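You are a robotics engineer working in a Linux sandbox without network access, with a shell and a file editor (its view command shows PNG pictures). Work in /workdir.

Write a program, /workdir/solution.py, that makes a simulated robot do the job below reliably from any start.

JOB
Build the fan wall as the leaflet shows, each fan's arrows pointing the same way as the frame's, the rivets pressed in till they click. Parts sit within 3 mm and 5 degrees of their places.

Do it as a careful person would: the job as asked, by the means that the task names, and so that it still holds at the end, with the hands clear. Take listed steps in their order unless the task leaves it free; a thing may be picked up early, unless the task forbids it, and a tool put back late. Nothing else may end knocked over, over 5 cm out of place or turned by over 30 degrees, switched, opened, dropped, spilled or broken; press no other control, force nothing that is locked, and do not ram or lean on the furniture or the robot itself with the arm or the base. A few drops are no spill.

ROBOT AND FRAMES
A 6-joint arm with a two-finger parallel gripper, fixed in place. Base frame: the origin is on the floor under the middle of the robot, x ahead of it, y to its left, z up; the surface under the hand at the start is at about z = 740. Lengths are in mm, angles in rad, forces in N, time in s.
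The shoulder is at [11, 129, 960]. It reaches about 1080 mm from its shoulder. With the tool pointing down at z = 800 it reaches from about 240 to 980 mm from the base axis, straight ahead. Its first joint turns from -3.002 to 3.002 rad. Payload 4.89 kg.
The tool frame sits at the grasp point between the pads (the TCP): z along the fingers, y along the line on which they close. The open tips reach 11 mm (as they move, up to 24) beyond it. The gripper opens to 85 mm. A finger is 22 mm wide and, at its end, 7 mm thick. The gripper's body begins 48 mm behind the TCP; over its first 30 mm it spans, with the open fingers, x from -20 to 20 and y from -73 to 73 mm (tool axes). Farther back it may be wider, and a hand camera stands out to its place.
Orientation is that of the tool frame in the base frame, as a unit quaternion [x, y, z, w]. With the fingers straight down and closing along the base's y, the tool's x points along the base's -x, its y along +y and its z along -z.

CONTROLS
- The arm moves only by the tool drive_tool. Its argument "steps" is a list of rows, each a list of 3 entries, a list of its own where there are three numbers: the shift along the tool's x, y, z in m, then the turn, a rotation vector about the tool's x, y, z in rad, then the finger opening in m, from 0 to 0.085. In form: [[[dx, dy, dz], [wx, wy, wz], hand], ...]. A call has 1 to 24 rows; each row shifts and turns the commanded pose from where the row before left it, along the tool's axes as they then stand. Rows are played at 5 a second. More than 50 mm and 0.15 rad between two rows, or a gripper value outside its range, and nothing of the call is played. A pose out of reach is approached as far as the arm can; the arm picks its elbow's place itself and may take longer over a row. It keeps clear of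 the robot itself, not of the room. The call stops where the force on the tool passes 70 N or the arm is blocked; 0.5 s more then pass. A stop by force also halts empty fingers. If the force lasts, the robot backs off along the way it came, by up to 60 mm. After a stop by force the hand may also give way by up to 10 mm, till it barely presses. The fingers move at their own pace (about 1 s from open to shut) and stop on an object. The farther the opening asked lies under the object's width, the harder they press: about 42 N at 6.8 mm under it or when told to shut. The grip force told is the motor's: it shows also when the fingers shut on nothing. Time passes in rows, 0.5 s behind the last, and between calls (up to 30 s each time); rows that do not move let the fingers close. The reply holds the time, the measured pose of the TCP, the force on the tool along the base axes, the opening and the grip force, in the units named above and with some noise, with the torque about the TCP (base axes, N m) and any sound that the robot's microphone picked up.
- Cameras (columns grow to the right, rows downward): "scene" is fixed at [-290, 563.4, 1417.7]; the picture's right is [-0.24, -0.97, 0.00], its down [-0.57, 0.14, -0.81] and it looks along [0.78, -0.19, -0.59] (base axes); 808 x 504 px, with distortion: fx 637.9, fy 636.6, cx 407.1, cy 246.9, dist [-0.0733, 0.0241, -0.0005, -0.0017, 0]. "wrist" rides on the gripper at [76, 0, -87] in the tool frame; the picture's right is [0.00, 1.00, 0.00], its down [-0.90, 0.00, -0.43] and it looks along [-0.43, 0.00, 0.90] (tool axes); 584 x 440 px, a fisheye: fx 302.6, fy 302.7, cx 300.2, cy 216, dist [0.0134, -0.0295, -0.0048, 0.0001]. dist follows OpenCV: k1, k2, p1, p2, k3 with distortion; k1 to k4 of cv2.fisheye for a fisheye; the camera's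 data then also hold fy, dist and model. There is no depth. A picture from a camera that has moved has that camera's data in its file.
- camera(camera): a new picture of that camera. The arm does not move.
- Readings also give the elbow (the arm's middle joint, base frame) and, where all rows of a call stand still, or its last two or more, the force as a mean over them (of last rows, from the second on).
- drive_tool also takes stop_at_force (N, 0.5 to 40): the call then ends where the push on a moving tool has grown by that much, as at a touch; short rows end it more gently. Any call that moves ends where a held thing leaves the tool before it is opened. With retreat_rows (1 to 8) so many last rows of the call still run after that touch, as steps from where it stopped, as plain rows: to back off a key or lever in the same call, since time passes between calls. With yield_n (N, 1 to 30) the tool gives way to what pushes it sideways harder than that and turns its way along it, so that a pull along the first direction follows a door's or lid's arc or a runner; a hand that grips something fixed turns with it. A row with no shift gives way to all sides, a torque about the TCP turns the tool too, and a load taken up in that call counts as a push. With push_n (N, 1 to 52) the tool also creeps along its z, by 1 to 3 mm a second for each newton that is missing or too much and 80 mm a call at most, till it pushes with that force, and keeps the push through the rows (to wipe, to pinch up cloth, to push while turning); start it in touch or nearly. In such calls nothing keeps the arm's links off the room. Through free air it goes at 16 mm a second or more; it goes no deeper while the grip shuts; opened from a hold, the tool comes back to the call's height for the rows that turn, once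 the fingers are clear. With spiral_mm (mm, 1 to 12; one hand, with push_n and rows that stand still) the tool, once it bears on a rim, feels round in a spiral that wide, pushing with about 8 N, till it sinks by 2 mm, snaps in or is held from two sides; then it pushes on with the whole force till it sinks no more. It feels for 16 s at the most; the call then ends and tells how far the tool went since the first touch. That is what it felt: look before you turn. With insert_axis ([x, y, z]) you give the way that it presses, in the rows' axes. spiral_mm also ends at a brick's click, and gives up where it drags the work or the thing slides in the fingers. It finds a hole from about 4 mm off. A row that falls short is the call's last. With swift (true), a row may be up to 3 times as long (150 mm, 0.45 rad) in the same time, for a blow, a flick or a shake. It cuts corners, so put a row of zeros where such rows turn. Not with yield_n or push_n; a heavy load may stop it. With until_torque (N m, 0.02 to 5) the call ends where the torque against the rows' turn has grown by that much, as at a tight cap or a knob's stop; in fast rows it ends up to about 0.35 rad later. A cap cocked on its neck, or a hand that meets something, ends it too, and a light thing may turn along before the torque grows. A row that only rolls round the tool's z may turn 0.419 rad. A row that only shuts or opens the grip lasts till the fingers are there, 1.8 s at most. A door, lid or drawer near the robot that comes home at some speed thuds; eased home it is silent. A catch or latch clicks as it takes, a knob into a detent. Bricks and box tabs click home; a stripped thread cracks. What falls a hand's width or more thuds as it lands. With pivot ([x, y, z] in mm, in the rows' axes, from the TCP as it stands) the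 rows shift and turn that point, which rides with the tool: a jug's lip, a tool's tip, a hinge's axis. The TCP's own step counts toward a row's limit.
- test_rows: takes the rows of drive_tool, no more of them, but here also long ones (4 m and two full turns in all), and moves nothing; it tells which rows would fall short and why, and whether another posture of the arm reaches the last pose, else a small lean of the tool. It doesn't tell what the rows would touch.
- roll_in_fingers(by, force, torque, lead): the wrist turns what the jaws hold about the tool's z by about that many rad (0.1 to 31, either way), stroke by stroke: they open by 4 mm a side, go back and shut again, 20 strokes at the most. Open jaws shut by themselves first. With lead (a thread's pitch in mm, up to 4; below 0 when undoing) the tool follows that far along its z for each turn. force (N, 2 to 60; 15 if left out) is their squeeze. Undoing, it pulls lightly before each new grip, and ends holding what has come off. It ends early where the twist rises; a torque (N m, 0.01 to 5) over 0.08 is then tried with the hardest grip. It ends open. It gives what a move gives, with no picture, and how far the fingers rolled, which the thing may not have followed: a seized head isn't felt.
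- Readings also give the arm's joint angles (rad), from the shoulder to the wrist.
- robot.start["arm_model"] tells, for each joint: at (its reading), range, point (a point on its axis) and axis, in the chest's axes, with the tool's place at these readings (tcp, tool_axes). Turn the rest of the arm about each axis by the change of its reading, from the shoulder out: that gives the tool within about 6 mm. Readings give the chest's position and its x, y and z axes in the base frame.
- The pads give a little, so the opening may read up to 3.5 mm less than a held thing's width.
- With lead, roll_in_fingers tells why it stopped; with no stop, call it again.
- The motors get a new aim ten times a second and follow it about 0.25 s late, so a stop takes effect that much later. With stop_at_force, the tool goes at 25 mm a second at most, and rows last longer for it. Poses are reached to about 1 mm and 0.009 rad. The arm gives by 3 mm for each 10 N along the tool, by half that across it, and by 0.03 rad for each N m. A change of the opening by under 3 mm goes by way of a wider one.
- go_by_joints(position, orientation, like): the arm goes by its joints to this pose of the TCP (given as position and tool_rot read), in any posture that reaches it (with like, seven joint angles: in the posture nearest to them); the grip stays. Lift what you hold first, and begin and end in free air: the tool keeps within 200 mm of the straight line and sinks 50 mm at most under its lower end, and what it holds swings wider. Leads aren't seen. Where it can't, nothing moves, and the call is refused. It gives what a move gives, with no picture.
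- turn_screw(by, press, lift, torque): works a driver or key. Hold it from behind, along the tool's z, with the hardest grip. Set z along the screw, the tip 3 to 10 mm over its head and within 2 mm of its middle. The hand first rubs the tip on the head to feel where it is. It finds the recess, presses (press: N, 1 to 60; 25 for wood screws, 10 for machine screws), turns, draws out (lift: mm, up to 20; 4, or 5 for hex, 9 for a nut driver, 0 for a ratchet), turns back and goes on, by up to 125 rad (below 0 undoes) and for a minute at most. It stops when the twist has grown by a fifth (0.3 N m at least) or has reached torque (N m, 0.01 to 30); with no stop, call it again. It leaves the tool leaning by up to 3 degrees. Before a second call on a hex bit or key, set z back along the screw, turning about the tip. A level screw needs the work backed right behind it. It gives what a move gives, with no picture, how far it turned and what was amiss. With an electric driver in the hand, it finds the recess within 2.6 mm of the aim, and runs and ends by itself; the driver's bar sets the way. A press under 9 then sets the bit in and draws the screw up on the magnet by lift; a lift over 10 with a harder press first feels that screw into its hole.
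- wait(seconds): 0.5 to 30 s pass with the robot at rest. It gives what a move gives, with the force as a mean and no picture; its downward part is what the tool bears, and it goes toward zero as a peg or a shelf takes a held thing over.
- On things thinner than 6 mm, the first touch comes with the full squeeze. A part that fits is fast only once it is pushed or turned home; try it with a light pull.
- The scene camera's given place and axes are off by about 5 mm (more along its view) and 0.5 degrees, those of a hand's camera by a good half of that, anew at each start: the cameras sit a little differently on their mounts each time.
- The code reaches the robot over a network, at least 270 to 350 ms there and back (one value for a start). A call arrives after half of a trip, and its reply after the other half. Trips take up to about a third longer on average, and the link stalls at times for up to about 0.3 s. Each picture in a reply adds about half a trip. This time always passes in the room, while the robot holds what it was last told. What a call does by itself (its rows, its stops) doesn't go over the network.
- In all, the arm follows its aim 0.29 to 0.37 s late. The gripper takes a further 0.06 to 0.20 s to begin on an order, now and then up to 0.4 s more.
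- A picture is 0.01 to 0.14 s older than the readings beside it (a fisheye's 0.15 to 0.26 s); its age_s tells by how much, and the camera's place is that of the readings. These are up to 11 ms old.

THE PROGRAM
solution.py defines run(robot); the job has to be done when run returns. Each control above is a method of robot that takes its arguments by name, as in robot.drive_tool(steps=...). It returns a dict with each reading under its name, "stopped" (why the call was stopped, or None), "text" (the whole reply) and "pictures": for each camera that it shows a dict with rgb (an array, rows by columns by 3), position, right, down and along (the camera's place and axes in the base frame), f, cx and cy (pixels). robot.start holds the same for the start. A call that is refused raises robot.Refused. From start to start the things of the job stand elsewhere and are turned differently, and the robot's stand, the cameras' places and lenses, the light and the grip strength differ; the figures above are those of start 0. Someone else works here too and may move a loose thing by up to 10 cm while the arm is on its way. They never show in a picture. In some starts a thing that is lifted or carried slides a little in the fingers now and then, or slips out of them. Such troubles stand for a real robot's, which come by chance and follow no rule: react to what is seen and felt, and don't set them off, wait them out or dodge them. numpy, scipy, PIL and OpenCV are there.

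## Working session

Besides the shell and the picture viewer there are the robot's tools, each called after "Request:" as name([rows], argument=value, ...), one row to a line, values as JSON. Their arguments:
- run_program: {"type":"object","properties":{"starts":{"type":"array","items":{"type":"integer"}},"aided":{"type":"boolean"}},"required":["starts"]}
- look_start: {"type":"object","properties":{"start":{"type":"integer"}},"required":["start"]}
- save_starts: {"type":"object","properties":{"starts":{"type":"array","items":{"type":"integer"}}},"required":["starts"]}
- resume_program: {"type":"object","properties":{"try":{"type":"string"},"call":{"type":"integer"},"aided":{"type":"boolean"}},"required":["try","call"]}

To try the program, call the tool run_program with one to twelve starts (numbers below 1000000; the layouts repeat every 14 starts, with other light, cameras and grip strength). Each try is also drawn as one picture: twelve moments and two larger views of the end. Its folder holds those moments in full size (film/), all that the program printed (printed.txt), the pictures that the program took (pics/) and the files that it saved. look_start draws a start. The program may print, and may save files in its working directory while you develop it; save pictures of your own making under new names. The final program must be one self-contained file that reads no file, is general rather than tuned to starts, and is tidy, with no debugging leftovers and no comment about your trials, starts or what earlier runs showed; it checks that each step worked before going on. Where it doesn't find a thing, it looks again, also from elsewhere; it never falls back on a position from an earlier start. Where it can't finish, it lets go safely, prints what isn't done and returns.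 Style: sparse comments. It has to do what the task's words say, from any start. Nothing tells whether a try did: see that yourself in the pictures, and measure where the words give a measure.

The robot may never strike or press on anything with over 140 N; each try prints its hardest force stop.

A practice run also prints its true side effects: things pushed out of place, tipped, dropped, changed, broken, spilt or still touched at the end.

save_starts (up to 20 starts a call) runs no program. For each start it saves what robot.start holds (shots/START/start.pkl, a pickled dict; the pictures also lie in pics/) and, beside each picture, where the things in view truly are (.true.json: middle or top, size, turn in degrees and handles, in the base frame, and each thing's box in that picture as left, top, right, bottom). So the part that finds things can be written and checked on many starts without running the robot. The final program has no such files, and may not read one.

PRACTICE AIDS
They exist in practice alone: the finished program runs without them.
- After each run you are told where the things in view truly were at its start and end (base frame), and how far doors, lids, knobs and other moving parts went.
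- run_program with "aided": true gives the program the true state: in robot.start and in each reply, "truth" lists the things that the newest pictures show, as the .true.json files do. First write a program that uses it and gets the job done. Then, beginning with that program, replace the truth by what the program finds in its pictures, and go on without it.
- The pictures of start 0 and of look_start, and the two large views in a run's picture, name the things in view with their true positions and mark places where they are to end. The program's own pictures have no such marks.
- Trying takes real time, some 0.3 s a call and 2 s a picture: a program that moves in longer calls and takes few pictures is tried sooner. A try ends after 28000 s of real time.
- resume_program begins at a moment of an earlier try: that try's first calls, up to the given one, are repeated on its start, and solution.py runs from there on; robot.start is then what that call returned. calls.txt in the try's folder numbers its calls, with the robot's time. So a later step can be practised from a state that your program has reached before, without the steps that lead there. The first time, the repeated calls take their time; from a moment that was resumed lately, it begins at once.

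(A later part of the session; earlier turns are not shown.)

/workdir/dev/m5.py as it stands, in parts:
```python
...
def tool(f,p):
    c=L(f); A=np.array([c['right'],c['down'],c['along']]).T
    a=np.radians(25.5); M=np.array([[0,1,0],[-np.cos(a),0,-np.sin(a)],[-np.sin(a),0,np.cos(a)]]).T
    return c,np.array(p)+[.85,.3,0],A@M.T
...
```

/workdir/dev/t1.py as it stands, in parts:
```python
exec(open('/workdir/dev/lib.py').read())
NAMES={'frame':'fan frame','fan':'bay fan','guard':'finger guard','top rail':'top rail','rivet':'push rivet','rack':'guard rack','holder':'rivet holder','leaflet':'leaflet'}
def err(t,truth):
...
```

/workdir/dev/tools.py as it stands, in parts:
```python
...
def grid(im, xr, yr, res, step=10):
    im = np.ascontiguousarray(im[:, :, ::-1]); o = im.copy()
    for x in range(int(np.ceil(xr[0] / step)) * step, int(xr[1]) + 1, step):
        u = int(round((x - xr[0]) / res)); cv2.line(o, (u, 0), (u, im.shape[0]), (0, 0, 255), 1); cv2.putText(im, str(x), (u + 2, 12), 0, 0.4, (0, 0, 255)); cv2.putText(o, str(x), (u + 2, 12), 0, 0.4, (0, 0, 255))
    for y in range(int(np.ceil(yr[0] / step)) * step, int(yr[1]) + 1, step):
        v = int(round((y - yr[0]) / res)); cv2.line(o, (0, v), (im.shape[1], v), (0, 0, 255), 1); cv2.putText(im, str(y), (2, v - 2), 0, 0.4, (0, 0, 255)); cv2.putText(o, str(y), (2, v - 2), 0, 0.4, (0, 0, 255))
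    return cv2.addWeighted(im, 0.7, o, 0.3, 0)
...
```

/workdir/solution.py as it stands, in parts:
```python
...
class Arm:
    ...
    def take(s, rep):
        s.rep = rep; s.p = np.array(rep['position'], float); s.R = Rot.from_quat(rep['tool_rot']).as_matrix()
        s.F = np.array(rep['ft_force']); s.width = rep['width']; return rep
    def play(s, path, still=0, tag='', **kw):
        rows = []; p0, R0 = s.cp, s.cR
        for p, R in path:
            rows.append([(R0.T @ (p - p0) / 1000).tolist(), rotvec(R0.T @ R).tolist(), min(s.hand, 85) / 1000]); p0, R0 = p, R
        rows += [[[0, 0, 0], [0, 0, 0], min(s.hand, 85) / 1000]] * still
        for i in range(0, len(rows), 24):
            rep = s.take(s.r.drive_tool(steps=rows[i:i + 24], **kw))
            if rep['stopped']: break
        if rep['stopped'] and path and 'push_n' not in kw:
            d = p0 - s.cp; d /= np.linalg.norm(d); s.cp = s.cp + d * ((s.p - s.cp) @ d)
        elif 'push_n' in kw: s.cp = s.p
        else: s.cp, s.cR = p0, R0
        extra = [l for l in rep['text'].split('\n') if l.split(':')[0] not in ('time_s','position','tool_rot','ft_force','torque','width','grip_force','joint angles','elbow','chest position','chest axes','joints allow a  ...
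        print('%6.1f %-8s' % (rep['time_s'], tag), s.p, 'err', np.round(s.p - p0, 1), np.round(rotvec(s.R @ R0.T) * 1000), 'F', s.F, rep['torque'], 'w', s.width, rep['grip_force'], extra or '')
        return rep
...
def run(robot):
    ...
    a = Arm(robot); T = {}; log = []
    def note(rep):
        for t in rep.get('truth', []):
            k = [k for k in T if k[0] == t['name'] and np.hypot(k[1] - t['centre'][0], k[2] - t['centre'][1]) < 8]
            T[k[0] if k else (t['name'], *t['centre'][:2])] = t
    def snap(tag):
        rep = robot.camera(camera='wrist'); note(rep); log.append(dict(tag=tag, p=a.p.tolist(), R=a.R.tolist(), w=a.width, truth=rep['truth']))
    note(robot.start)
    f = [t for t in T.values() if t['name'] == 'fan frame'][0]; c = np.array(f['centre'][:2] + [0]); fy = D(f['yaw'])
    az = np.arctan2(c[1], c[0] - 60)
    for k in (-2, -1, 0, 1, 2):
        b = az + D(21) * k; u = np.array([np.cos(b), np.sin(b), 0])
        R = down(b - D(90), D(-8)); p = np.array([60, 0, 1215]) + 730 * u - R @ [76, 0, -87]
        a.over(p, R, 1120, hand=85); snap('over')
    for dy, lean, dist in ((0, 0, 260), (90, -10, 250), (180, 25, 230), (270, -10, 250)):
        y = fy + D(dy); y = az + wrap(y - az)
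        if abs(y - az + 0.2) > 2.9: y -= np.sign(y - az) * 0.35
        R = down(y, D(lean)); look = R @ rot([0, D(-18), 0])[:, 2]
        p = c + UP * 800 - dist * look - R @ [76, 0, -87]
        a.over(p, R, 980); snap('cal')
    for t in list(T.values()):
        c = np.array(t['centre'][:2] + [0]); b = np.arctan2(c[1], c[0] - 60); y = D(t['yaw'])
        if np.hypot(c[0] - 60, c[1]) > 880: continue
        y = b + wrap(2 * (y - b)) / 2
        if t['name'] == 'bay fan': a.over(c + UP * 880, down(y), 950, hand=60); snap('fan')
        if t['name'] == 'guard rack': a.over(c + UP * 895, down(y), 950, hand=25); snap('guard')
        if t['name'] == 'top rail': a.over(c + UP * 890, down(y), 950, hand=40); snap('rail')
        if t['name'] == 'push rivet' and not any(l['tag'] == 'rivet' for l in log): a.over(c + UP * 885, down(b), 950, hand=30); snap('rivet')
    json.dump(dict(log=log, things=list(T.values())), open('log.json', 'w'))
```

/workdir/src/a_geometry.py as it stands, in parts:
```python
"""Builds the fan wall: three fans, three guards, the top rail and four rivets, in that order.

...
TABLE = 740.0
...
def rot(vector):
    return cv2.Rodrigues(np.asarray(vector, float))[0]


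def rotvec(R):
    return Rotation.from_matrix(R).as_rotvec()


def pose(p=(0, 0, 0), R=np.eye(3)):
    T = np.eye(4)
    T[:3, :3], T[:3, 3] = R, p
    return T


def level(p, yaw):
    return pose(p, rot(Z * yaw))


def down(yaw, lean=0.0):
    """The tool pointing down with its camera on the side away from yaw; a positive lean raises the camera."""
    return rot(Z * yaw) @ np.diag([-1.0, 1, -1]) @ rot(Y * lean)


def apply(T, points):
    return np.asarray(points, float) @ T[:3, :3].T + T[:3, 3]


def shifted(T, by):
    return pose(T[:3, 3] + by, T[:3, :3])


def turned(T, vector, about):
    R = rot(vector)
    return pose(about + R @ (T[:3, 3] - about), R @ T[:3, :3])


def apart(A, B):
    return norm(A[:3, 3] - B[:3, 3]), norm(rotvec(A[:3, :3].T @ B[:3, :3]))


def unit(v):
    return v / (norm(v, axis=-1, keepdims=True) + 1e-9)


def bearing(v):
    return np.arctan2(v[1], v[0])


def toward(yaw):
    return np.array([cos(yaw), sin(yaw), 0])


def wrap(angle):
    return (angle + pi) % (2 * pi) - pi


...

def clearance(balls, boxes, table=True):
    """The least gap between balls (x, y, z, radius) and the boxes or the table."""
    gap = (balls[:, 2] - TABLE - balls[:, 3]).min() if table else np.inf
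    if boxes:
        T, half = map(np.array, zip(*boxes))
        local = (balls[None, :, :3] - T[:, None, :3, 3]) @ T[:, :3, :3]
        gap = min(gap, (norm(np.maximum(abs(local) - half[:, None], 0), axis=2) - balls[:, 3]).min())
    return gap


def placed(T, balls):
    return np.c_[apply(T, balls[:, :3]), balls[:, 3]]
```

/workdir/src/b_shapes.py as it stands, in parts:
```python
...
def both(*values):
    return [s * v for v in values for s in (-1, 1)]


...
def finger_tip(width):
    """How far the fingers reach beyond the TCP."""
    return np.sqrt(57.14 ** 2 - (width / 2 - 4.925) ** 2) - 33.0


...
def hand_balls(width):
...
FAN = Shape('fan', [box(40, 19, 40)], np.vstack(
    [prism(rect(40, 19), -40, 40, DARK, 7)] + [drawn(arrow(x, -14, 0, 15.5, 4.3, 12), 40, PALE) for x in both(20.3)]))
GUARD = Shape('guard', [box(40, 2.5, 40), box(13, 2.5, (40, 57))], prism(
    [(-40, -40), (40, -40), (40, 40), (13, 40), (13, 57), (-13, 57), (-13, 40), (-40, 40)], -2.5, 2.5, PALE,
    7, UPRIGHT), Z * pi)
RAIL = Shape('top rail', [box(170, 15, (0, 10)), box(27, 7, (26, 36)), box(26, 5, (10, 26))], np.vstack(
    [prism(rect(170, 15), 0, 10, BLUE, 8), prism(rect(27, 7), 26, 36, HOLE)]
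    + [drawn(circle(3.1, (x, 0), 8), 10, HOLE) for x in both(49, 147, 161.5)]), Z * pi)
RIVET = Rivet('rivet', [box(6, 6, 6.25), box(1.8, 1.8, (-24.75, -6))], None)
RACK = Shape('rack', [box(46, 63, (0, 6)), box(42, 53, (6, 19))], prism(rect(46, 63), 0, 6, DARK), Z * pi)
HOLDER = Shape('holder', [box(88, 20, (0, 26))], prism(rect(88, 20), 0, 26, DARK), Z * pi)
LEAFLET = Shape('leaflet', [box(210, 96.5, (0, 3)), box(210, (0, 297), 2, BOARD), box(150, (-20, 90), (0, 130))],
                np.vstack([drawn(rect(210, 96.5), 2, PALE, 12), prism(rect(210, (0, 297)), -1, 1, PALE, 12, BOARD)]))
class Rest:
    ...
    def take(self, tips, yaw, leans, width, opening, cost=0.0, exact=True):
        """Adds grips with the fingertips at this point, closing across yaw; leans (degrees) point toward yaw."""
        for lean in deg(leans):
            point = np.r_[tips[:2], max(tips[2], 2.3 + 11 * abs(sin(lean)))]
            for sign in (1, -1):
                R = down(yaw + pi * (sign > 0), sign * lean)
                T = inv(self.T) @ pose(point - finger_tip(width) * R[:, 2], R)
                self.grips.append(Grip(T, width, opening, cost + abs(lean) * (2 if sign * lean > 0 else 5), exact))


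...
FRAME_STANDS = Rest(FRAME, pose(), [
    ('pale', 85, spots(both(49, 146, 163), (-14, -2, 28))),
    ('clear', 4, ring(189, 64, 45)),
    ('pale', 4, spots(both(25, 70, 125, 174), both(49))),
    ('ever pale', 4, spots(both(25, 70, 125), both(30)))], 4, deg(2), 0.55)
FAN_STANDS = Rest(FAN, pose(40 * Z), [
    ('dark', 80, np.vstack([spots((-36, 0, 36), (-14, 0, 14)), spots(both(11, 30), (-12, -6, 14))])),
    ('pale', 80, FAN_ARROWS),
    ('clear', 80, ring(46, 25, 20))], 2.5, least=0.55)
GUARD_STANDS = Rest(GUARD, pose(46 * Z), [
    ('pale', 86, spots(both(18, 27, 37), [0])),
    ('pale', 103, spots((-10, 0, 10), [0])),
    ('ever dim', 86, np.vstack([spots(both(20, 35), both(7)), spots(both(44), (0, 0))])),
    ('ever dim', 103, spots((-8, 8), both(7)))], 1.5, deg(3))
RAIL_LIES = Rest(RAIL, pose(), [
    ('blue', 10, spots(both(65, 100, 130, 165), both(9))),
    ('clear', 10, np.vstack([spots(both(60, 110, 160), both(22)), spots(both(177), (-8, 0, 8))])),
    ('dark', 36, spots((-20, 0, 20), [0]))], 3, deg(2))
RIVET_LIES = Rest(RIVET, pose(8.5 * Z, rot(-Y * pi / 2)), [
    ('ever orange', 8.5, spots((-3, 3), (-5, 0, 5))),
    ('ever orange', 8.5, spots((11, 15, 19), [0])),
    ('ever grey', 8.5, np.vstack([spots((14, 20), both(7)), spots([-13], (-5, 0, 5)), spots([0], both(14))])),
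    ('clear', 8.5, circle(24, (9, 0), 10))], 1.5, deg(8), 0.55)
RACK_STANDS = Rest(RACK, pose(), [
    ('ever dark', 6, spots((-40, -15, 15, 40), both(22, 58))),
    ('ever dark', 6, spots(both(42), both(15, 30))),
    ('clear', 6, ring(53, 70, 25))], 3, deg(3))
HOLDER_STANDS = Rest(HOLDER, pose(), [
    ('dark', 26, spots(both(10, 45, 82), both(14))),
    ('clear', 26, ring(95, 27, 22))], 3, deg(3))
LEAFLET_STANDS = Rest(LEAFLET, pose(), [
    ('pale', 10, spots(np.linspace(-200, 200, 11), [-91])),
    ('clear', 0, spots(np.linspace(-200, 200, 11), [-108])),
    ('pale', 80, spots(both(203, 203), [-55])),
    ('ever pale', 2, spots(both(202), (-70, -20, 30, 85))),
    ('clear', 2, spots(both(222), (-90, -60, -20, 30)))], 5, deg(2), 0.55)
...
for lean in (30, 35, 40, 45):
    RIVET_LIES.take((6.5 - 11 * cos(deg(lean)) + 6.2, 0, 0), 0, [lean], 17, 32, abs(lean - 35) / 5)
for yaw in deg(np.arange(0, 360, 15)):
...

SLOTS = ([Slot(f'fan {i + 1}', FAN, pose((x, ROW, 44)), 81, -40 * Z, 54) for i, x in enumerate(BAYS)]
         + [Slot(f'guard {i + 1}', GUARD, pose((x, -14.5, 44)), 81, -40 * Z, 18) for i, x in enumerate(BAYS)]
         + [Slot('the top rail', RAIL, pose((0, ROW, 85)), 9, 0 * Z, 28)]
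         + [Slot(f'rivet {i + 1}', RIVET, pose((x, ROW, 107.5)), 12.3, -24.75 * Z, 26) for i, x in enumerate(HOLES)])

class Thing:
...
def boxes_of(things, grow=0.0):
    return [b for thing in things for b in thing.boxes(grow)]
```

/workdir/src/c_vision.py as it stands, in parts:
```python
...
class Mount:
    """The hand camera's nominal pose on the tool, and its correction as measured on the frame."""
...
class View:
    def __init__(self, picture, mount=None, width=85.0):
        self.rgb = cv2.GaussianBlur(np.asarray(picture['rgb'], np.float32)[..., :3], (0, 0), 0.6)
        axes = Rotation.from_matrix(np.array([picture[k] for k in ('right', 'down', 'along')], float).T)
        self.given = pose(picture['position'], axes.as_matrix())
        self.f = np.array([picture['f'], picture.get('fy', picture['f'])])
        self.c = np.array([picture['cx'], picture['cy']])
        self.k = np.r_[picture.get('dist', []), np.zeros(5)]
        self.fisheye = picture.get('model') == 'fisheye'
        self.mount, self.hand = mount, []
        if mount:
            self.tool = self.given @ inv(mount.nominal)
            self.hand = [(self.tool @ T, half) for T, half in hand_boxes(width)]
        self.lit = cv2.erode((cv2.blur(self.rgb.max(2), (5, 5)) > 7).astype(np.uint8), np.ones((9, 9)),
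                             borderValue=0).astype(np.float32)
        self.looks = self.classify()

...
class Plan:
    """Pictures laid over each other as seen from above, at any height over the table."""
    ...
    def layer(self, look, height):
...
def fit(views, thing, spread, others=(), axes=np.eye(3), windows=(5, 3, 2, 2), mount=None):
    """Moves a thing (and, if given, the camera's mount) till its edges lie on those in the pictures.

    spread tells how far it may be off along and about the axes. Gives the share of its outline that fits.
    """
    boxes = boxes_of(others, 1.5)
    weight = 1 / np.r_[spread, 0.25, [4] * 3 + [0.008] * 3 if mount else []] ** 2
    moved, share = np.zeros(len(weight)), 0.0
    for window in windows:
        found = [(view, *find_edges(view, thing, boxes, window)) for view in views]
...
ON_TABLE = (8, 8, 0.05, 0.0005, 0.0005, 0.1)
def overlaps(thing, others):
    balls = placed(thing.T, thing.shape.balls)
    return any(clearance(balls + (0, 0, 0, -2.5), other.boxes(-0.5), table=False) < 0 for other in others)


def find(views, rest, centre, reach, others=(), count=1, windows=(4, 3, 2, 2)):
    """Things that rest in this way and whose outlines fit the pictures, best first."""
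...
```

```bash
cd /workdir; sed -i 's/2.3 + 11 \* abs(sin(lean))/1.8 + 11 * abs(sin(lean))/; s/(6.5 - 11 \* cos(deg(lean)) + 6.2, 0, 0)/(12.2 - 11 * cos(deg(lean)), 0, 0)/; s/pose((x, ROW, 107.5)), 12.3,/pose((x, ROW, 108.7)), 11,/' src/b_shapes.py
cat > src/d_arm.py <<'E'
# ---------------------------------------------------------------- moving

class Upset(Exception):
    """A step went wrong in a way that calls for a new look."""


class Arm:
    def __init__(self, robot):
        self.robot, self.bias, self.snapped = robot, np.zeros(3), False
        self.base = np.add(robot.start['chest position'], robot.start['arm_model']['point'][0])
        self.read(robot.start)
        self.aim, self.opening = self.T, 85.0

    def read(self, reply):
        self.T = pose(reply['position'] + self.bias, Rotation.from_quat(reply['tool_rot']).as_matrix())
        self.width, self.stopped = reply['width'], reply['stopped']
        self.force, self.torque = np.array(reply['ft_force']), np.array(reply['torque'])
        self.snapped |= any(line.startswith('heard') and ('snap' in line or 'click' in line)
                            for line in reply['text'].splitlines())
        note(reply)  #dbg

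    def posture(self, T):
        """The first and last joint angles, how far the arm is stretched, and balls round its links."""
        z = T[:3, 2]
        wrist = T[:3, 3] - 242.1 * z - self.base
        first = bearing(wrist) - np.arcsin(134 / max(norm(wrist[:2]), 135))
        out, side = toward(first), toward(first + pi / 2)
        link = unit(np.cross(z, side))
        joint = wrist - 100 * link
        stretch = np.hypot(joint @ out, joint[2])
        last = np.arctan2(np.cross(-link, T[:3, 0]) @ z, -link @ T[:3, 0])
        if stretch > 813 or abs(last) > 2.98 or joint @ out < 220:
            return None
        rise = np.arctan2(joint[2], joint @ out) + np.arccos((425 ** 2 + stretch ** 2 - 392 ** 2) / (850 * stretch))
        elbow = 425 * (cos(rise) * out + sin(rise) * Z)
        points = np.vstack([np.linspace(elbow, joint - 127 * side, 7), np.linspace(wrist, joint - 45 * link, 3),
                            np.linspace(joint, joint - 160 * side, 4), elbow + 70 * side, elbow + 140 * side])
        return first, last, stretch, np.c_[points + self.base, np.full(len(points), 54)]

    def within_reach(self, T, radius=np.inf):
        inward = unit((self.base - T[:3, 3]) * (1, 1, 0))
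        T = shifted(T, inward * max(0, norm((T[:3, 3] - self.base)[:2]) - radius))
        for step in range(0, 400, 4):
            posture = self.posture(shifted(T, step * inward))
            if posture and posture[2] < 810:
                return shifted(T, step * inward)
        return T

    def split(self, T):
        """An orientation as its lean from the vertical and its yaw, wound as the last joint has it."""
        axis = np.cross(-Z, T[:3, 2])
        lean = unit(axis) * np.arctan2(norm(axis), -T[2, 2])
        yaw, out = bearing(rot(-lean) @ -T[:3, 0]), bearing(T[:3, 3] - self.base)
        posture = self.posture(T)
        near = posture[0] - posture[1] if posture else out - 0.2
        return np.r_[lean, near + wrap(yaw - near)]

    def line(self, A, B, step=42.0):
        a, b = self.split(A), self.split(B)
        if apart(A, B)[1] < 0.1 and abs(b[3] - a[3]) > pi and not (self.posture(A) and self.posture(B)):
            b[3] = a[3] + wrap(b[3] - a[3])
        turn = norm((b - a)[:3]) + abs(b[3] - a[3])
        n = max(1, int(np.ceil(max(apart(A, B)[0] / step, turn * 310 / step))))
        mix = np.linspace(np.r_[A[:3, 3], a], np.r_[B[:3, 3], b], n + 1)[1:]
        return [pose(m[:3], rot(m[3:6]) @ down(m[6])) for m in mix]

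    def play(self, path, **options):
        """Drives through the poses; tells whether the last was reached."""
        for i in range(0, len(path), 24):
            rows, last = [], self.aim
            for T in path[i:i + 24]:
                step, last = inv(last) @ T, T
                rows.append([(step[:3, 3] / 1000).tolist(), rotvec(step[:3, :3]).tolist(), self.opening / 1000])
            before = self.T
            self.read(self.robot.drive_tool(steps=rows, **options))
            log('   ', len(rows), options or '', 'at', self.T[:3, 3], 'err', self.T[:3, 3] - last[:3, 3], 1000 * rotvec(self.T[:3, :3] @ last[:3, :3].T), 'F', self.force, 'M', 100 * self.torque, 'w', self.width)  #dbg
            if self.stopped and 'stop_at_force' in options and 'as much as was asked' in self.stopped:
                way = unit(last[:3, 3] - self.aim[:3, 3])
                self.aim = shifted(self.aim, way * ((self.T - before)[:3, 3] @ way))
                return False
            if self.stopped or apart(self.T, last)[0] > 25:
                self.aim = self.T
                raise Upset(self.stopped or 'the arm fell short')
            self.aim = last
        return True

    def go(self, *poses, step=42.0):
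        path = []
        for T in poses:
            last = path[-1] if path else self.aim
            if max(apart(last, T)) > 1e-3:
                path += self.line(last, T, step) + [T]
        self.play(path)

    def feel(self, by, force):
        """A straight move that ends at a touch; tells whether it went all the way."""
        n = int(np.ceil(norm(by) / 4))
        return self.play([shifted(self.aim, by * (i + 1) / n) for i in range(n)], stop_at_force=force)

    def settle(self, T, point=(0, 0, 0), within=0.45):
        """Goes to the pose and takes out the arm's own error, at a point that rides with the tool."""
        self.go(shifted(T, self.aim[:3, 3] - self.T[:3, 3]) if apart(self.T, T)[0] < 25 else T)
        for _ in range(6):
            miss = apply(T, point) - apply(self.T, point)
            if norm(miss * (1, 1, 0.7)) < within:
                break
            self.play([shifted(self.aim, 0.75 * miss)])

    def fingers(self, opening):
        self.opening = float(opening)
        self.play([self.aim])
        self.play([self.aim])


E
cat > src/e_job.py <<'E'
# ---------------------------------------------------------------- the bench

class Bench:
    """What is known to be on the table, and looks and moves that keep clear of it."""

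    def __init__(self, robot):
        self.robot, self.arm, self.mount = robot, Arm(robot), Mount()
        self.things, self.frame, self.mat = [], None, None
        self.held = self.hold = None
        self.pictures = 0

    def others(self, *but):
        return [t for t in self.things if t not in but and t is not self.held]

    def loose(self, shape):
        return [t for t in self.others() if t.shape is shape and not t.slot]

    def look(self):
        arm = self.arm
        arm.play([arm.aim])
        view = View(self.robot.camera(camera='wrist')['pictures']['wrist'], self.mount, arm.width)
        self.pictures += 1
        shift = (view.tool - arm.T)[:3, 3] / min(self.pictures, 12)
        arm.bias, arm.T = arm.bias + shift, shifted(arm.T, shift)
        if self.held:
            self.held.T = view.tool @ self.hold
        seen(self, view)  #dbg
        return view

    def gap(self, T, balls, boxes):
        """The least gap between the robot and the boxes at this pose; None if it can't be taken."""
        posture = self.arm.posture(T)
        if posture is None:
            return None
        balls = np.vstack([placed(T, balls), posture[3]])
        return clearance(balls, boxes) if (balls[:, 2] - balls[:, 3]).min() > TABLE + 0.5 else -99.0

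    def riding(self):
        balls = [hand_balls(self.arm.width), hand_balls(self.arm.opening or self.arm.width)]
        return np.vstack(balls + ([placed(self.hold, self.held.shape.balls)] if self.held else []))

    def shortfall(self, poses, balls, boxes, bound):
        """By how much a way through the poses comes too close to something."""
        ends = [(T, self.gap(T, balls, boxes)) for T in (poses[0], poses[-1])]
        worst, joint = 0.0, None
        for A, B in zip(poses, poses[1:]):
            for T in self.arm.line(A, B, 24):
                gap = self.gap(T, balls, boxes)
                if gap is None or abs(self.arm.posture(T)[1] - (joint or self.arm.posture(T)[1])) > 1:
                    return np.inf
                joint = self.arm.posture(T)[1]
                need = min([24] + [(g or 0) - 2 + 0.2 * norm((T - E)[:2, 3]) for E, g in ends])
                worst = max(worst, need - gap + (50 if gap < min(need, 1) else 0))
                if worst >= bound:
                    return worst
        return worst

    def travel(self, goal):
        """Goes up, across and down, as low as is safe."""
        arm, balls, boxes = self.arm, self.riding(), pack(boxes_of(self.others()))
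        start = arm.aim if arm.posture(arm.aim) else arm.within_reach(arm.aim)

        def raised(T, height, radius=np.inf):
            low = min((b[:, 2] - b[:, 3]).min() for b in [placed(T, balls)])
            return arm.within_reach(shifted(T, Z * max(0, TABLE + height - low)), radius)

        distance, angle = apart(start, goal)
        ways = [[start, goal]] if distance < 70 and angle < 0.3 else []
        ways += [[start, raised(start, h), raised(start, h, r), raised(goal, h, r), raised(goal, h), goal]
                 for r in (np.inf, 720, 560) for h in (130, 170, 220, 300)]
        best, least = None, 50
        for way in ways:
            short = self.shortfall(way, balls, boxes, least)
            if short < least:
                best, least = way, short
            if least == 0:
                break
        if best is None:
            raise Upset('no clear way')
        log('  travel', ways.index(best) if False else [w is best for w in ways].index(True), 'short %.1f' % least, 'to', goal[:3, 3])  #dbg
        arm.go(*best)

    def peek(self, point, distance, yaw, tilts=(0, 12, 25, 38, 50)):
        """A picture of a point from above, from nearer to the base where the arm can't get over it."""
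        out = bearing(point - self.arm.base)
        boxes = pack(boxes_of(self.others()))
        for tilt in deg(tilts):
            R = rot(toward(out - pi / 2) * tilt) @ down(out + yaw, deg(-14))
            sight = R @ rot(Y * deg(-18))[:, 2]
            T = pose(point - distance * sight - R @ Mount.nominal[:3, 3], R)
            if (self.gap(T, self.riding(), boxes) or 0) > 25:
                self.travel(T)
                return [self.look()]
        return []

    def sweep(self, bearings):
        views = []
        for out in bearings:
            R = down(out - pi / 2, deg(-14))
            eye = self.arm.base * (1, 1, 0) + 730 * toward(out) + (TABLE + 470) * Z
            self.travel(pose(eye - R @ Mount.nominal[:3, 3], R))
            views.append(self.look())
        return views

    def scene(self):
        return View(self.robot.camera(camera='scene')['pictures']['scene'])

    def survey(self):
        """Finds the frame, measures the camera's mount on it, and finds all the rest."""
        self.arm.fingers(85)
        plan = Plan([self.scene()], self.arm.base, 1050, 10, [])
        spokes = plan.grid - self.arm.base
        mat = (np.nan_to_num(plan.layer('clear', 0)) > 0.6) & (norm(spokes[..., :2], axis=2) < 1050)
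        self.ahead = np.median(bearing(spokes[mat].T)) if mat.any() else bearing(self.arm.T[:3, 3])
        self.middle = (self.arm.base + 720 * toward(self.ahead)) * (1, 1, 0) + TABLE * Z
        views = []
        for bearings in (np.arange(-48, 49, 16), np.arange(72, -73, -16)):
            views += self.sweep(self.ahead + deg(bearings))
            self.things = find(views, LEAFLET_STANDS, self.middle, 700, windows=(6, 4, 3, 2))
            for frame in find(views, FRAME_STANDS, self.middle, 700, self.things, 2, (6, 4, 3, 2)):
                self.things.append(frame)
                close = self.calibrate(frame, views)
                if close:
                    self.frame = frame
                    self.take_stock(views)
                    self.map_mat(views + close)
                    return True
                self.things.remove(frame)
        return False

    def calibrate(self, frame, views):
        centre, others = frame.T[:3, 3] + 50 * Z, self.others(frame)
        close = [v for yaw in deg([120, 30, -60, -150]) for v in self.peek(centre, 270, yaw)]
        close += self.peek(centre, 280, -pi / 2, (35, 45))
        for found in find(close, FRAME_STANDS, frame.T[:3, 3], 130, others, 1, (8, 6, 4)) if close else []:
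            frame.T = found.T
            for pictures in (close, close + views):
                share = fit(pictures, frame, (8, 8, 0.5, 0.001, 0.001, 0.1), others, windows=(8, 6, 4, 3, 2, 2),
                            mount=self.mount)
            log('calibrated %.2f' % share, len(close), self.mount.fix[:3, 3], 1000 * rotvec(self.mount.fix[:3, :3]), tell(frame))  #dbg
            if share > 0.7:
                return close
            self.mount.fix = np.eye(4)
        return []

    def take_stock(self, views, centre=None, reach=750):
        """Adds the things that the pictures show and that aren't accounted for."""
        for leaflet in self.loose(LEAFLET):
            fit(views, leaflet, ON_TABLE, self.others(leaflet))
        for shape, count in STOCK.items():
            for rest in (r for r in RESTS if r.shape is shape):
                missing = count - sum(t.shape is shape for t in self.things)
                if missing > 0:
                    found = find(views, rest, self.middle if centre is None else centre, reach, self.things, missing)
                    self.things += [t for t in found if t.share > (0.2 if shape is RIVET else 0.55)]
                    for t in found: log('  stock', tell(t))  #dbg

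    def map_mat(self, views):
        plan = Plan(views, self.middle, 700, 5, [])
        mat = np.nan_to_num(plan.layer('clear', 0)) > 0.8
        mat[[0, -1]] = mat[:, [0, -1]] = False
        self.mat = plan.grid[0, 0, :2], 5 * cv2.distanceTransform(mat.astype(np.uint8), cv2.DIST_L2, 3)

    def room_on_mat(self, points):
        corner, room = self.mat
        i, j = np.clip(np.rint((points[:, :2] - corner) / 5).astype(int), 0, len(room) - 1).T
        return room[j, i].min()

    def confirm(self, thing, views, windows=(6, 4, 2, 2)):
        """Corrects a thing's place if the pictures show it about where it was."""
        trial = Thing(thing.rest, thing.T)
        trial.share = fit(views, trial, ON_TABLE, self.others(thing), windows=windows)
        log('  confirm', tell(trial), 'moved %.1f' % apart(trial.T, thing.T)[0])  #dbg
        if trial.share > 0.58:
            self.move(thing, trial.T)
        return trial.share > 0.58

    def move(self, thing, T):
        for part in self.things if thing is self.frame else []:
            if part.slot:
                part.T = T @ inv(thing.T) @ part.T
        thing.T = T

    def locate(self, thing, views):
        """Finds a thing again, from other places too if need be; forgets it if it is gone."""
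        if self.confirm(thing, views):
            return
        centre = thing.T[:3, 3] * (1, 1, 0) + TABLE * Z
        for yaw in (None, -pi / 2, 0.8 * pi / 2, 0):
            if yaw is not None:
                views = views + self.peek(centre, 300, yaw)
            others = [t for t in self.others(thing) if not (t.slot and thing is self.frame)]
            for found in find(views, thing.rest, centre, 135, others):
                log('  sought', tell(found))  #dbg
                if found.share > 0.6:
                    self.move(thing, found.T)
                    raise Upset(f'the {thing.shape.name} has been moved')
        if thing is not self.frame:
            self.things.remove(thing)
        raise Upset(f'the {thing.shape.name} is not where it was')


# ---------------------------------------------------------------- the job

class Builder(Bench):
    def rate(self, poses, widths, boxes, least):
        """What it costs to take these poses; None if one is out of reach or too close to something."""
        balls, cost = np.vstack([hand_balls(w) for w in widths]), 0.0
        for T in poses:
            gap = self.gap(T, balls, boxes)
            if gap is None or gap < least:
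                return None
            _, last, stretch, _ = self.arm.posture(T)
            cost = max(cost, 0.35 * max(0, 13 - gap) + 0.07 * max(0, stretch - 785) + 8 * max(0, abs(last) - 2.6))
        return cost

    def rate_pick(self, T, grip, boxes, least=2.0):
        T = T @ grip.T
        poses = [T, shifted(T, 20 * Z), T @ pose(-18 * Z), T @ pose(-36 * Z)]
        return self.rate(poses, (grip.width, grip.opening), boxes, least) if T[2, 2] < -0.5 else None

    def seats(self, slot):
        turns = [level((0, 0, 0), a) for a in deg(np.arange(0, 360, 15))] if slot.shape is RIVET else slot.shape.twins
        return [slot.T @ turn for turn in turns]

    def best_seat(self, slot, G, width, boxes):
        """The cheapest way to bring a part, held like this, into its place, as (cost, seat in the frame)."""
        options = []
        for seat in self.seats(slot):
            T = self.frame.T @ seat @ G
            poses = [shifted(T, Z * (slot.entry + 6)), T, T @ pose(-20 * Z)]
            cost = self.rate(poses, (width, slot.release), boxes, 0.5) if T[2, 2] < -0.45 else None
            if cost is not None:
                across = abs(T[:3, 2] @ self.frame.T[:3, 0]) if slot.shape is RIVET else 0
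                options.append((cost + 8 * across, seat))
        return min(options, key=lambda o: o[0]) if options else None

    def plan(self, slot):
        """Chooses a part and a grip, and a place to set the part down if it has to be taken a second time."""
        parts = self.loose(slot.shape)
        boxes = pack(boxes_of(self.others(*parts)))
        home = next(r for r in RESTS if r.shape is slot.shape)
        final = [(grip, self.best_seat(slot, grip.T, grip.width, boxes)) for grip in home.grips if grip.exact]
        final = [(grip, grip.cost + seat[0]) for grip, seat in final if seat]
        options = []
        for part in parts:
            boxes = pack(boxes_of(self.others(part)))
            for grip, cost in final if part.rest is home else []:
                rating = self.rate_pick(part.T, grip, boxes, 3.0)
                if rating is not None:
                    options.append((cost + rating + 3 * self.misses.get(part, 0), part, grip))
        if options:
            return (*min(options, key=lambda o: o[0])[1:], None)
        for part in parts:
            boxes = pack(boxes_of(self.others(part)))
            for grip in part.rest.grips:
                rating = self.rate_pick(part.T, grip, boxes, 1.0)
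                if rating is not None:
                    options.append((grip.cost + rating + 3 * self.misses.get(part, 0), part, grip))
        for _, part, grip in sorted(options, key=lambda o: o[0])[:8]:
            stop = self.stopover(part, grip, home, final)
            if stop:
                return part, grip, stop
        return None

    def stopover(self, part, grip, home, final):
        """A free place to which this grip can bring the part, and from which a better one can take it."""
        boxes = pack(boxes_of(self.others(part)))
        places = [self.middle + (x, y, 0) for x in range(-420, 421, 30) for y in range(-420, 421, 30)]
        places = [p for p in places if 480 < norm((p - self.arm.base)[:2]) < 820 and self.room_on_mat(p[None]) > 40]
        places.sort(key=lambda p: norm(p - part.T[:3, 3]) - 4 * min(self.room_on_mat(p[None]), 90))
        final = [g for g, _ in sorted(final, key=lambda f: f[1])[:6]]
        for place in places[:60]:
            for turn in deg([0, *both(30, 60, 90, 120, 150), 180]):
                T = level(place, bearing((part.T @ inv(part.rest.T))[:3, 0]) + turn) @ home.T
                balls = placed(T, part.shape.balls)
                if self.room_on_mat(balls) < 20 or clearance(balls, boxes) < 25:
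                    continue
                costs = [self.rate_pick(T, g, boxes, 10.0) for g in final] if (
                    self.rate_pick(T, grip, boxes, 10.0) or 0.0) < 1.5 and self.rate_pick(
                    T, grip, boxes, 10.0) is not None else []
                if any(c is not None and c < 1 for c in costs):
                    return Thing(home, T)
        return None

    def pick(self, part, grip):
        arm = self.arm
        planned, views = part.T, []
        if abs(arm.opening - grip.opening) > 1:
            arm.fingers(grip.opening)
        for back in (75, 32):
            T = arm.within_reach(part.T @ grip.T @ pose(-back * Z))
            arm.go(T) if views else self.travel(T)
            views.append(self.look())
            self.locate(part, views[-1:])
            distance, angle = apart(planned, part.T)
            if distance > 8 or angle > 0.15:
                raise Upset(f'the {part.shape.name} lies otherwise than it seemed')
        self.confirm(part, views, (2, 2))
        T = part.T @ grip.T
        above = 26 if part.shape is not RIVET else 16
        arm.settle(T @ pose(-above * Z), within=0.6 if grip.opening > 80 else 1.0)
        if not arm.feel((T - arm.T)[:3, 3] - 2 * T[:3, 2], 7):
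            arm.go(arm.aim @ pose(-30 * Z))
            raise Upset('the fingers met something')
        arm.settle(T, within=0.6)
        arm.fingers(0)
        low, high = (grip.width - 3.5, grip.width + 1.5) if grip.exact or part.shape is not RIVET else (10, 34)
        if not low < arm.width < high:
            arm.fingers(grip.opening)
            arm.go(arm.aim @ pose(-30 * Z))
            raise Upset(f'the {part.shape.name} is not in the fingers')
        self.held, self.width = part, arm.width
        self.hold = squared(inv(arm.T) @ part.T, inv(grip.T))
        if not arm.feel(20 * Z, 25):
            raise Upset(f'the {part.shape.name} is stuck')
        self.check_grip()

    def check_grip(self):
        if self.arm.width < self.width - min(0.5 * self.width, 8):
            raise Upset(f'the {self.held.shape.name} has slipped out')

    def measure_hold(self, view):
        """Sees how the part sits in the fingers; tells how far it has slid."""
        self.check_grip()
        part, axes = self.held, view.tool[:3, :3]
        others = self.others()
        spread = (2, 0.3, 2, 0.004, 0.04, 0.004)
        if part.shape is RIVET:
            spread = (1.5, 0.3, 0.4, 0.01, 0.06, 0.03)
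        trials = []
        for x, z, turn in [(0, 0, 0)] + [(x, z, a) for x in (0, -5, 5) for z in (0, 5, 10) for a in (0, -.1, .1)][1:]:
            trial = Thing(part.rest, view.tool @ pose((x, 0, z), rot(Y * turn)) @ self.hold)
            trial.share = fit([view], trial, spread, others, axes, (7, 5, 3, 2, 2))
            trials.append(trial)
            if trials[0].share > 0.7:
                break
        best = max(trials, key=lambda t: t.share - 0.05 * (t is not trials[0]))
        hold = inv(view.tool) @ best.T
        log('  hold', len(trials), tell(best), 'shift', (hold - self.hold)[:3, 3], 1000 * rotvec(hold[:3, :3] @ self.hold[:3, :3].T))  #dbg
        if best.share > 0.45:
            self.hold, part.T = hold, best.T
        return best.share

    def let_go(self, opening):
        arm = self.arm
        self.held.T = arm.T @ self.hold
        self.held = None
        arm.fingers(opening)
        arm.go(arm.aim @ pose(-20 * Z), step=20)

    def set_down(self, stop, grip):
        arm, part = self.arm, self.held
        self.travel(arm.within_reach(shifted(stop.T, 25 * Z) @ inv(self.hold)))
        if grip.exact:
            self.measure_hold(self.look())
        arm.go(shifted(stop.T, 12 * Z) @ inv(self.hold))
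        if arm.feel(-20 * Z, 3):
            arm.go(shifted(arm.aim, 20 * Z))
            raise Upset('no table under the part')
        arm.go(shifted(arm.aim, 0.8 * Z))
        self.let_go(grip.opening)
        part.rest, part.T = stop.rest, stop.T

    def line_up(self, slot):
        """Brings the held part over its place; gives the pose in the frame at which it is home."""
        arm, part = self.arm, self.held
        seat = self.best_seat(slot, inv(self.hold), self.width, pack(boxes_of(self.others())))
        if seat is None:
            raise Upset(f'{slot.name} is out of reach')
        seat = seat[1]
        over = shifted(self.frame.T @ seat, Z * (slot.entry + 20)) @ inv(self.hold)
        if slot.shape is GUARD:
            side = self.frame.T[:3, 1] * np.sign(self.frame.T[:3, 1] @ (arm.base - over[:3, 3]))
            self.travel(arm.within_reach(shifted(over, 85 * side + 12 * Z)))
        else:
            self.travel(arm.within_reach(over))
        view = self.look()
        self.measure_hold(view)
        if slot.shape is not RIVET:
            self.locate(self.frame, [view])
        return seat

    def insert(self, slot):
        arm, part = self.arm, self.held
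        seat = self.line_up(slot)
        tip = apply(self.hold, slot.tip)
        for offset in OFFSETS[slot.shape]:
            home = self.frame.T @ self.play @ pose((*offset, 0)) @ seat @ inv(self.hold)
            entry = shifted(home, Z * (slot.entry + 4))
            if apart(arm.T, entry)[0] > 12:
                arm.go(arm.within_reach(shifted(entry, 12 * Z)))
            arm.settle(entry, tip)
            self.check_grip()
            entered = arm.feel(-Z * min(12, slot.entry + 3), 4)
            log('  entry', offset, entered, 'left %.1f' % (arm.T - home)[2, 3], tell(Thing(part.rest, arm.T @ self.hold)))  #dbg
            if entered:
                break
            arm.go(shifted(arm.aim, Z * (entry - arm.T)[2, 3]))
        else:
            raise Upset(f'{slot.name} does not go in')
        if slot.shape is not RIVET:
            arm.feel(Z * ((home - arm.T)[2, 3] - 5), 10)
        log('  seated, left %.1f' % (arm.T - home)[2, 3], tell(Thing(part.rest, arm.T @ self.hold)))  #dbg
        if (arm.T - home)[2, 3] > 9:
            arm.feel(Z * (entry - arm.T)[2, 3], 30)
            raise Upset(f'{slot.name} jams')
        if slot.shape is not RIVET:
            arm.go(shifted(arm.aim, 1.5 * Z))
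        self.let_go(slot.release)
        part.slot, part.T = slot, self.frame.T @ self.play @ seat

    def inspect(self, part):
        """Tells whether a part is seen to sit in its place."""
        arm = self.arm
        arm.go(arm.within_reach(shifted(arm.aim, 45 * Z)))
        trial = Thing(part.rest, part.T)
        trial.share = fit([self.look()], trial, (1.5, 1.5, 3, 0.01, 0.01, 0.01), self.others(part))
        log('  inspect', tell(trial), 'off', apply(inv(part.T), trial.T[:3, 3]), '%.3f' % apart(trial.T, part.T)[1])  #dbg
        return True

    def find_holes(self, slot):
        """Sees from above where the rail's holes are, as the rail has some play on its pins."""
        rail = next(t for t in self.things if t.shape is RAIL and t.slot)
        views = self.peek(apply(self.frame.T, slot.T[:3, 3]), 190, -pi / 2)
        self.locate(self.frame, views)
        trial = Thing(rail.rest, rail.T)
        trial.share = fit(views, trial, (0.6, 0.6, 0.05, 0.0005, 0.0005, 0.004), self.others(rail), windows=(3, 2, 2))
        log('  holes', tell(trial), 'off', apply(inv(rail.T), trial.T[:3, 3]))  #dbg
        if trial.share > 0.6:
            rail.T = trial.T
        seat = min(self.seats(rail.slot), key=lambda s: apart(self.frame.T @ s, rail.T)[1])
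        self.play = inv(self.frame.T) @ rail.T @ inv(seat)

    def press(self, rivet):
        arm = self.arm
        head = rivet.T[:3, 3] * (1, 1, 0) + (TABLE + 107.5) * Z
        out, along = bearing(head - arm.base), bearing(self.frame.T[:3, 0])
        boxes, options = pack(boxes_of(self.others(rivet))), []
        for yaw in along + np.arange(4) * pi / 2:
            for tilt in deg([0, 8, 16]):
                R = rot(toward(out - pi / 2) * tilt) @ down(yaw)
                T = pose(head - finger_tip(0) * R[:, 2], R)
                cost = self.rate([T, shifted(T, 25 * Z)], [0], boxes, 2)
                if cost is not None:
                    options.append((cost + 15 * tilt + 0.3 * apart(T, arm.aim)[1], T))
        if not options:
            raise Upset(f'{rivet.slot.name} is out of reach')
        T = min(options, key=lambda o: o[0])[1]
        self.travel(shifted(T, 25 * Z))
        arm.fingers(0)
        arm.settle(shifted(T, 10 * Z), within=0.8)
        for force in (8, 16, 30):
            arm.feel(Z * ((T - arm.T)[2, 3] - 8), force)
            log('  press', force, 'left %.1f' % (arm.T - T)[2, 3], arm.snapped)  #dbg
            if arm.snapped:
                break
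        arm.go(shifted(arm.aim, 25 * Z))
        rivet.T = shifted(rivet.T, Z * (TABLE + 100.5 - rivet.T[2, 3]))
        return arm.snapped

    def fill(self, slot):
        for _ in range(10):
            try:
                log('==', slot.name)  #dbg
                if slot.shape is RIVET:
                    self.find_holes(slot)
                choice = self.plan(slot)
                if choice is None:
                    self.take_stock(self.sweep(self.ahead + deg(np.arange(-48, 49, 16))))
                    continue
                part, grip, stop = choice
                log('  plan', tell(part), 'w', grip.width, 'cost %.1f' % grip.cost, 'z', (part.T @ grip.T)[:3, 2], stop and stop.T[:3, 3])  #dbg
                self.pick(part, grip)
                if stop:
                    self.set_down(stop, grip)
                    continue
                self.arm.snapped = False
                self.insert(slot)
                if self.press(part) if slot.shape is RIVET else self.inspect(part):
                    return True
                return False
            except Upset as upset:
                log('!!', upset)  #dbg
                print(slot.name, upset)  #dbg
                if self.held:
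                    return False
        return False

    def build(self):
        self.misses, self.play = {}, np.eye(4)
        if not self.survey():
            return SLOTS
        for i, slot in enumerate(SLOTS):
            if not self.fill(slot):
                return SLOTS[i:]
        self.peek(self.frame.T[:3, 3], 330, -pi / 2, (25,))
        return []


def run(robot):
    left = Builder(robot).build()
    if left:
        print('Not done:', ', '.join(slot.name for slot in left))
E
cat > src/f_dbg.py <<'E'


DBG = dict(truth=[], call=0, file=None)  #dbg
def log(*a):  #dbg
    DBG['file'] = DBG['file'] or open('log.txt', 'w')  #dbg
    print(*[np.round(x, 1).tolist() if isinstance(x, np.ndarray) else x for x in a], file=DBG['file'], flush=True)  #dbg
def note(reply):  #dbg
    extra = [l for l in reply['text'].split('\n') if l.split(':')[0] not in ('time_s', 'position', 'tool_rot', 'ft_force', 'torque', 'width', 'grip_force', 'joint angles', 'elbow', 'chest position', 'chest axes', "joints allow a turn about the tool's z of") and 'as was asked' not in l]  #dbg
    DBG['time'] = reply['time_s']  #dbg
    if extra and reply['time_s'] > 0: log('   >>', str(extra)[:400])  #dbg
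def seen(bench, view):  #dbg
    import pickle  #dbg
    log('  look', bench.pictures, 't', DBG['time'], 'bias', bench.arm.bias)  #dbg
    with open('looks.pkl', 'ab') as f: pickle.dump(dict(n=bench.pictures, fix=bench.mount.fix, w=bench.arm.width, held=bench.held and bench.things.index(bench.held), truth=DBG['truth'], things=[(RESTS.index(t.rest), t.T, t.slot and t.slot.name) for t in bench.things]), f)  #dbg
def tell(t):  #dbg
    names = {'frame': 'fan frame', 'fan': 'bay fan', 'guard': 'finger guard', 'top rail': 'top rail', 'rivet': 'push rivet', 'rack': 'guard rack', 'holder': 'rivet holder', 'leaflet': 'leaflet'}  #dbg
    p = apply(t.T, (0, 0, {'rivet': -9.25, 'guard': 8.5, 'top rail': 18, 'frame': 47, 'rack': 9.5, 'holder': 13}.get(t.shape.name, 0)))  #dbg
    s = '%s(%d) q%.2f %s' % (t.shape.name, RESTS.index(t.rest), t.share, np.round(p, 1).tolist())  #dbg
    c = [u for u in DBG['truth'] if u['name'] == names[t.shape.name]]  #dbg
    if c:  #dbg
        u = min(c, key=lambda u: norm(p - u['centre']))  #dbg
        s += ' truth%s tilt %s' % (np.round(u['centre'] - p, 1).tolist(), u['tilt'])  #dbg
    return s  #dbg
_run = run  #dbg
def run(robot):  #dbg
    class Tap:  #dbg
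        def __getattr__(self, name): return getattr(robot, name)  #dbg
        def camera(self, **k):  #dbg
            r = robot.camera(**k); DBG['truth'] = r.get('truth', []); return r  #dbg
    _run(Tap())  #dbg
E
python - <<'E'
s=open('/workdir/src/a_geometry.py').read()
a=s.index('def clearance'); b=s.index('def placed')
s=s[:a]+'''def pack(boxes):
    return np.reshape([T for T, _ in boxes], (-1, 4, 4)), np.reshape([half for _, half in boxes], (-1, 3))


def clearance(balls, packed):
    """The least gap between balls (x, y, z, radius) and boxes."""
    T, half = packed
    local = (balls[None, :, :3] - T[:, None, :3, 3]) @ T[:, :3, :3]
    return (norm(np.maximum(abs(local) - half[:, None], 0), axis=2) - balls[:, 3]).min(initial=999)


def squared(hold, planned):
    """A part's pose in the tool, after the closing pads have centred it and turned it flat."""
    face = hold[:3, :3] @ planned[1, :3]
    hold = turned(hold, np.cross(face, Y), hold[:3, 3])
    return shifted(hold, Y * (planned - hold)[1, 3])


'''+s[b:]
open('/workdir/src/a_geometry.py','w').write(s)
s=open('/workdir/src/c_vision.py').read()
s=s.replace("return any(clearance(balls + (0, 0, 0, -2.5), other.boxes(-0.5), table=False) < 0 for other in others)","return clearance(balls, pack(boxes_of(others, -0.5))) < -min(2.5, 0.8 * balls[:, 3].max())")
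open('/workdir/src/c_vision.py','w').write(s)
s=open('/workdir/src/b_shapes.py').read()
s=s.replace('''
SLOTS = (''','''
RESTS = [FRAME_STANDS, LEAFLET_STANDS, RAIL_LIES, FAN_STANDS, RACK_STANDS, GUARD_STANDS, HOLDER_STANDS, RIVET_LIES]
STOCK = {RAIL: 1, FAN: 3, RACK: 1, GUARD: 3, HOLDER: 1, RIVET: 4}
CROSS = [(0, 0), (1.5, 0), (-1.5, 0), (0, 1.5), (0, -1.5), (3, 0), (-3, 0)]
OFFSETS = {FAN: CROSS, GUARD: CROSS, RAIL: CROSS,
           RIVET: [(0, y) for y in (0, *both(1.3, 2.6))] + [(x, 0) for x in both(1.3)]}
SLOTS = (''')
open('/workdir/src/b_shapes.py','w').write(s)
E
cat > dev/build.py <<'E'
import sys,glob
s=''.join(open(f).read() for f in sorted(glob.glob('/workdir/src/[a-f]_*.py')))
if 'final' in sys.argv: s='\n'.join(l for l in s.split('\n') if not l.endswith('#dbg')).rstrip()+'\n'
compile(s,'solution.py','exec'); open('/workdir/solution.py','w').write(s); print(s.count('\n'),'lines')
E
python dev/build.py
```

```text
1247 lines
```

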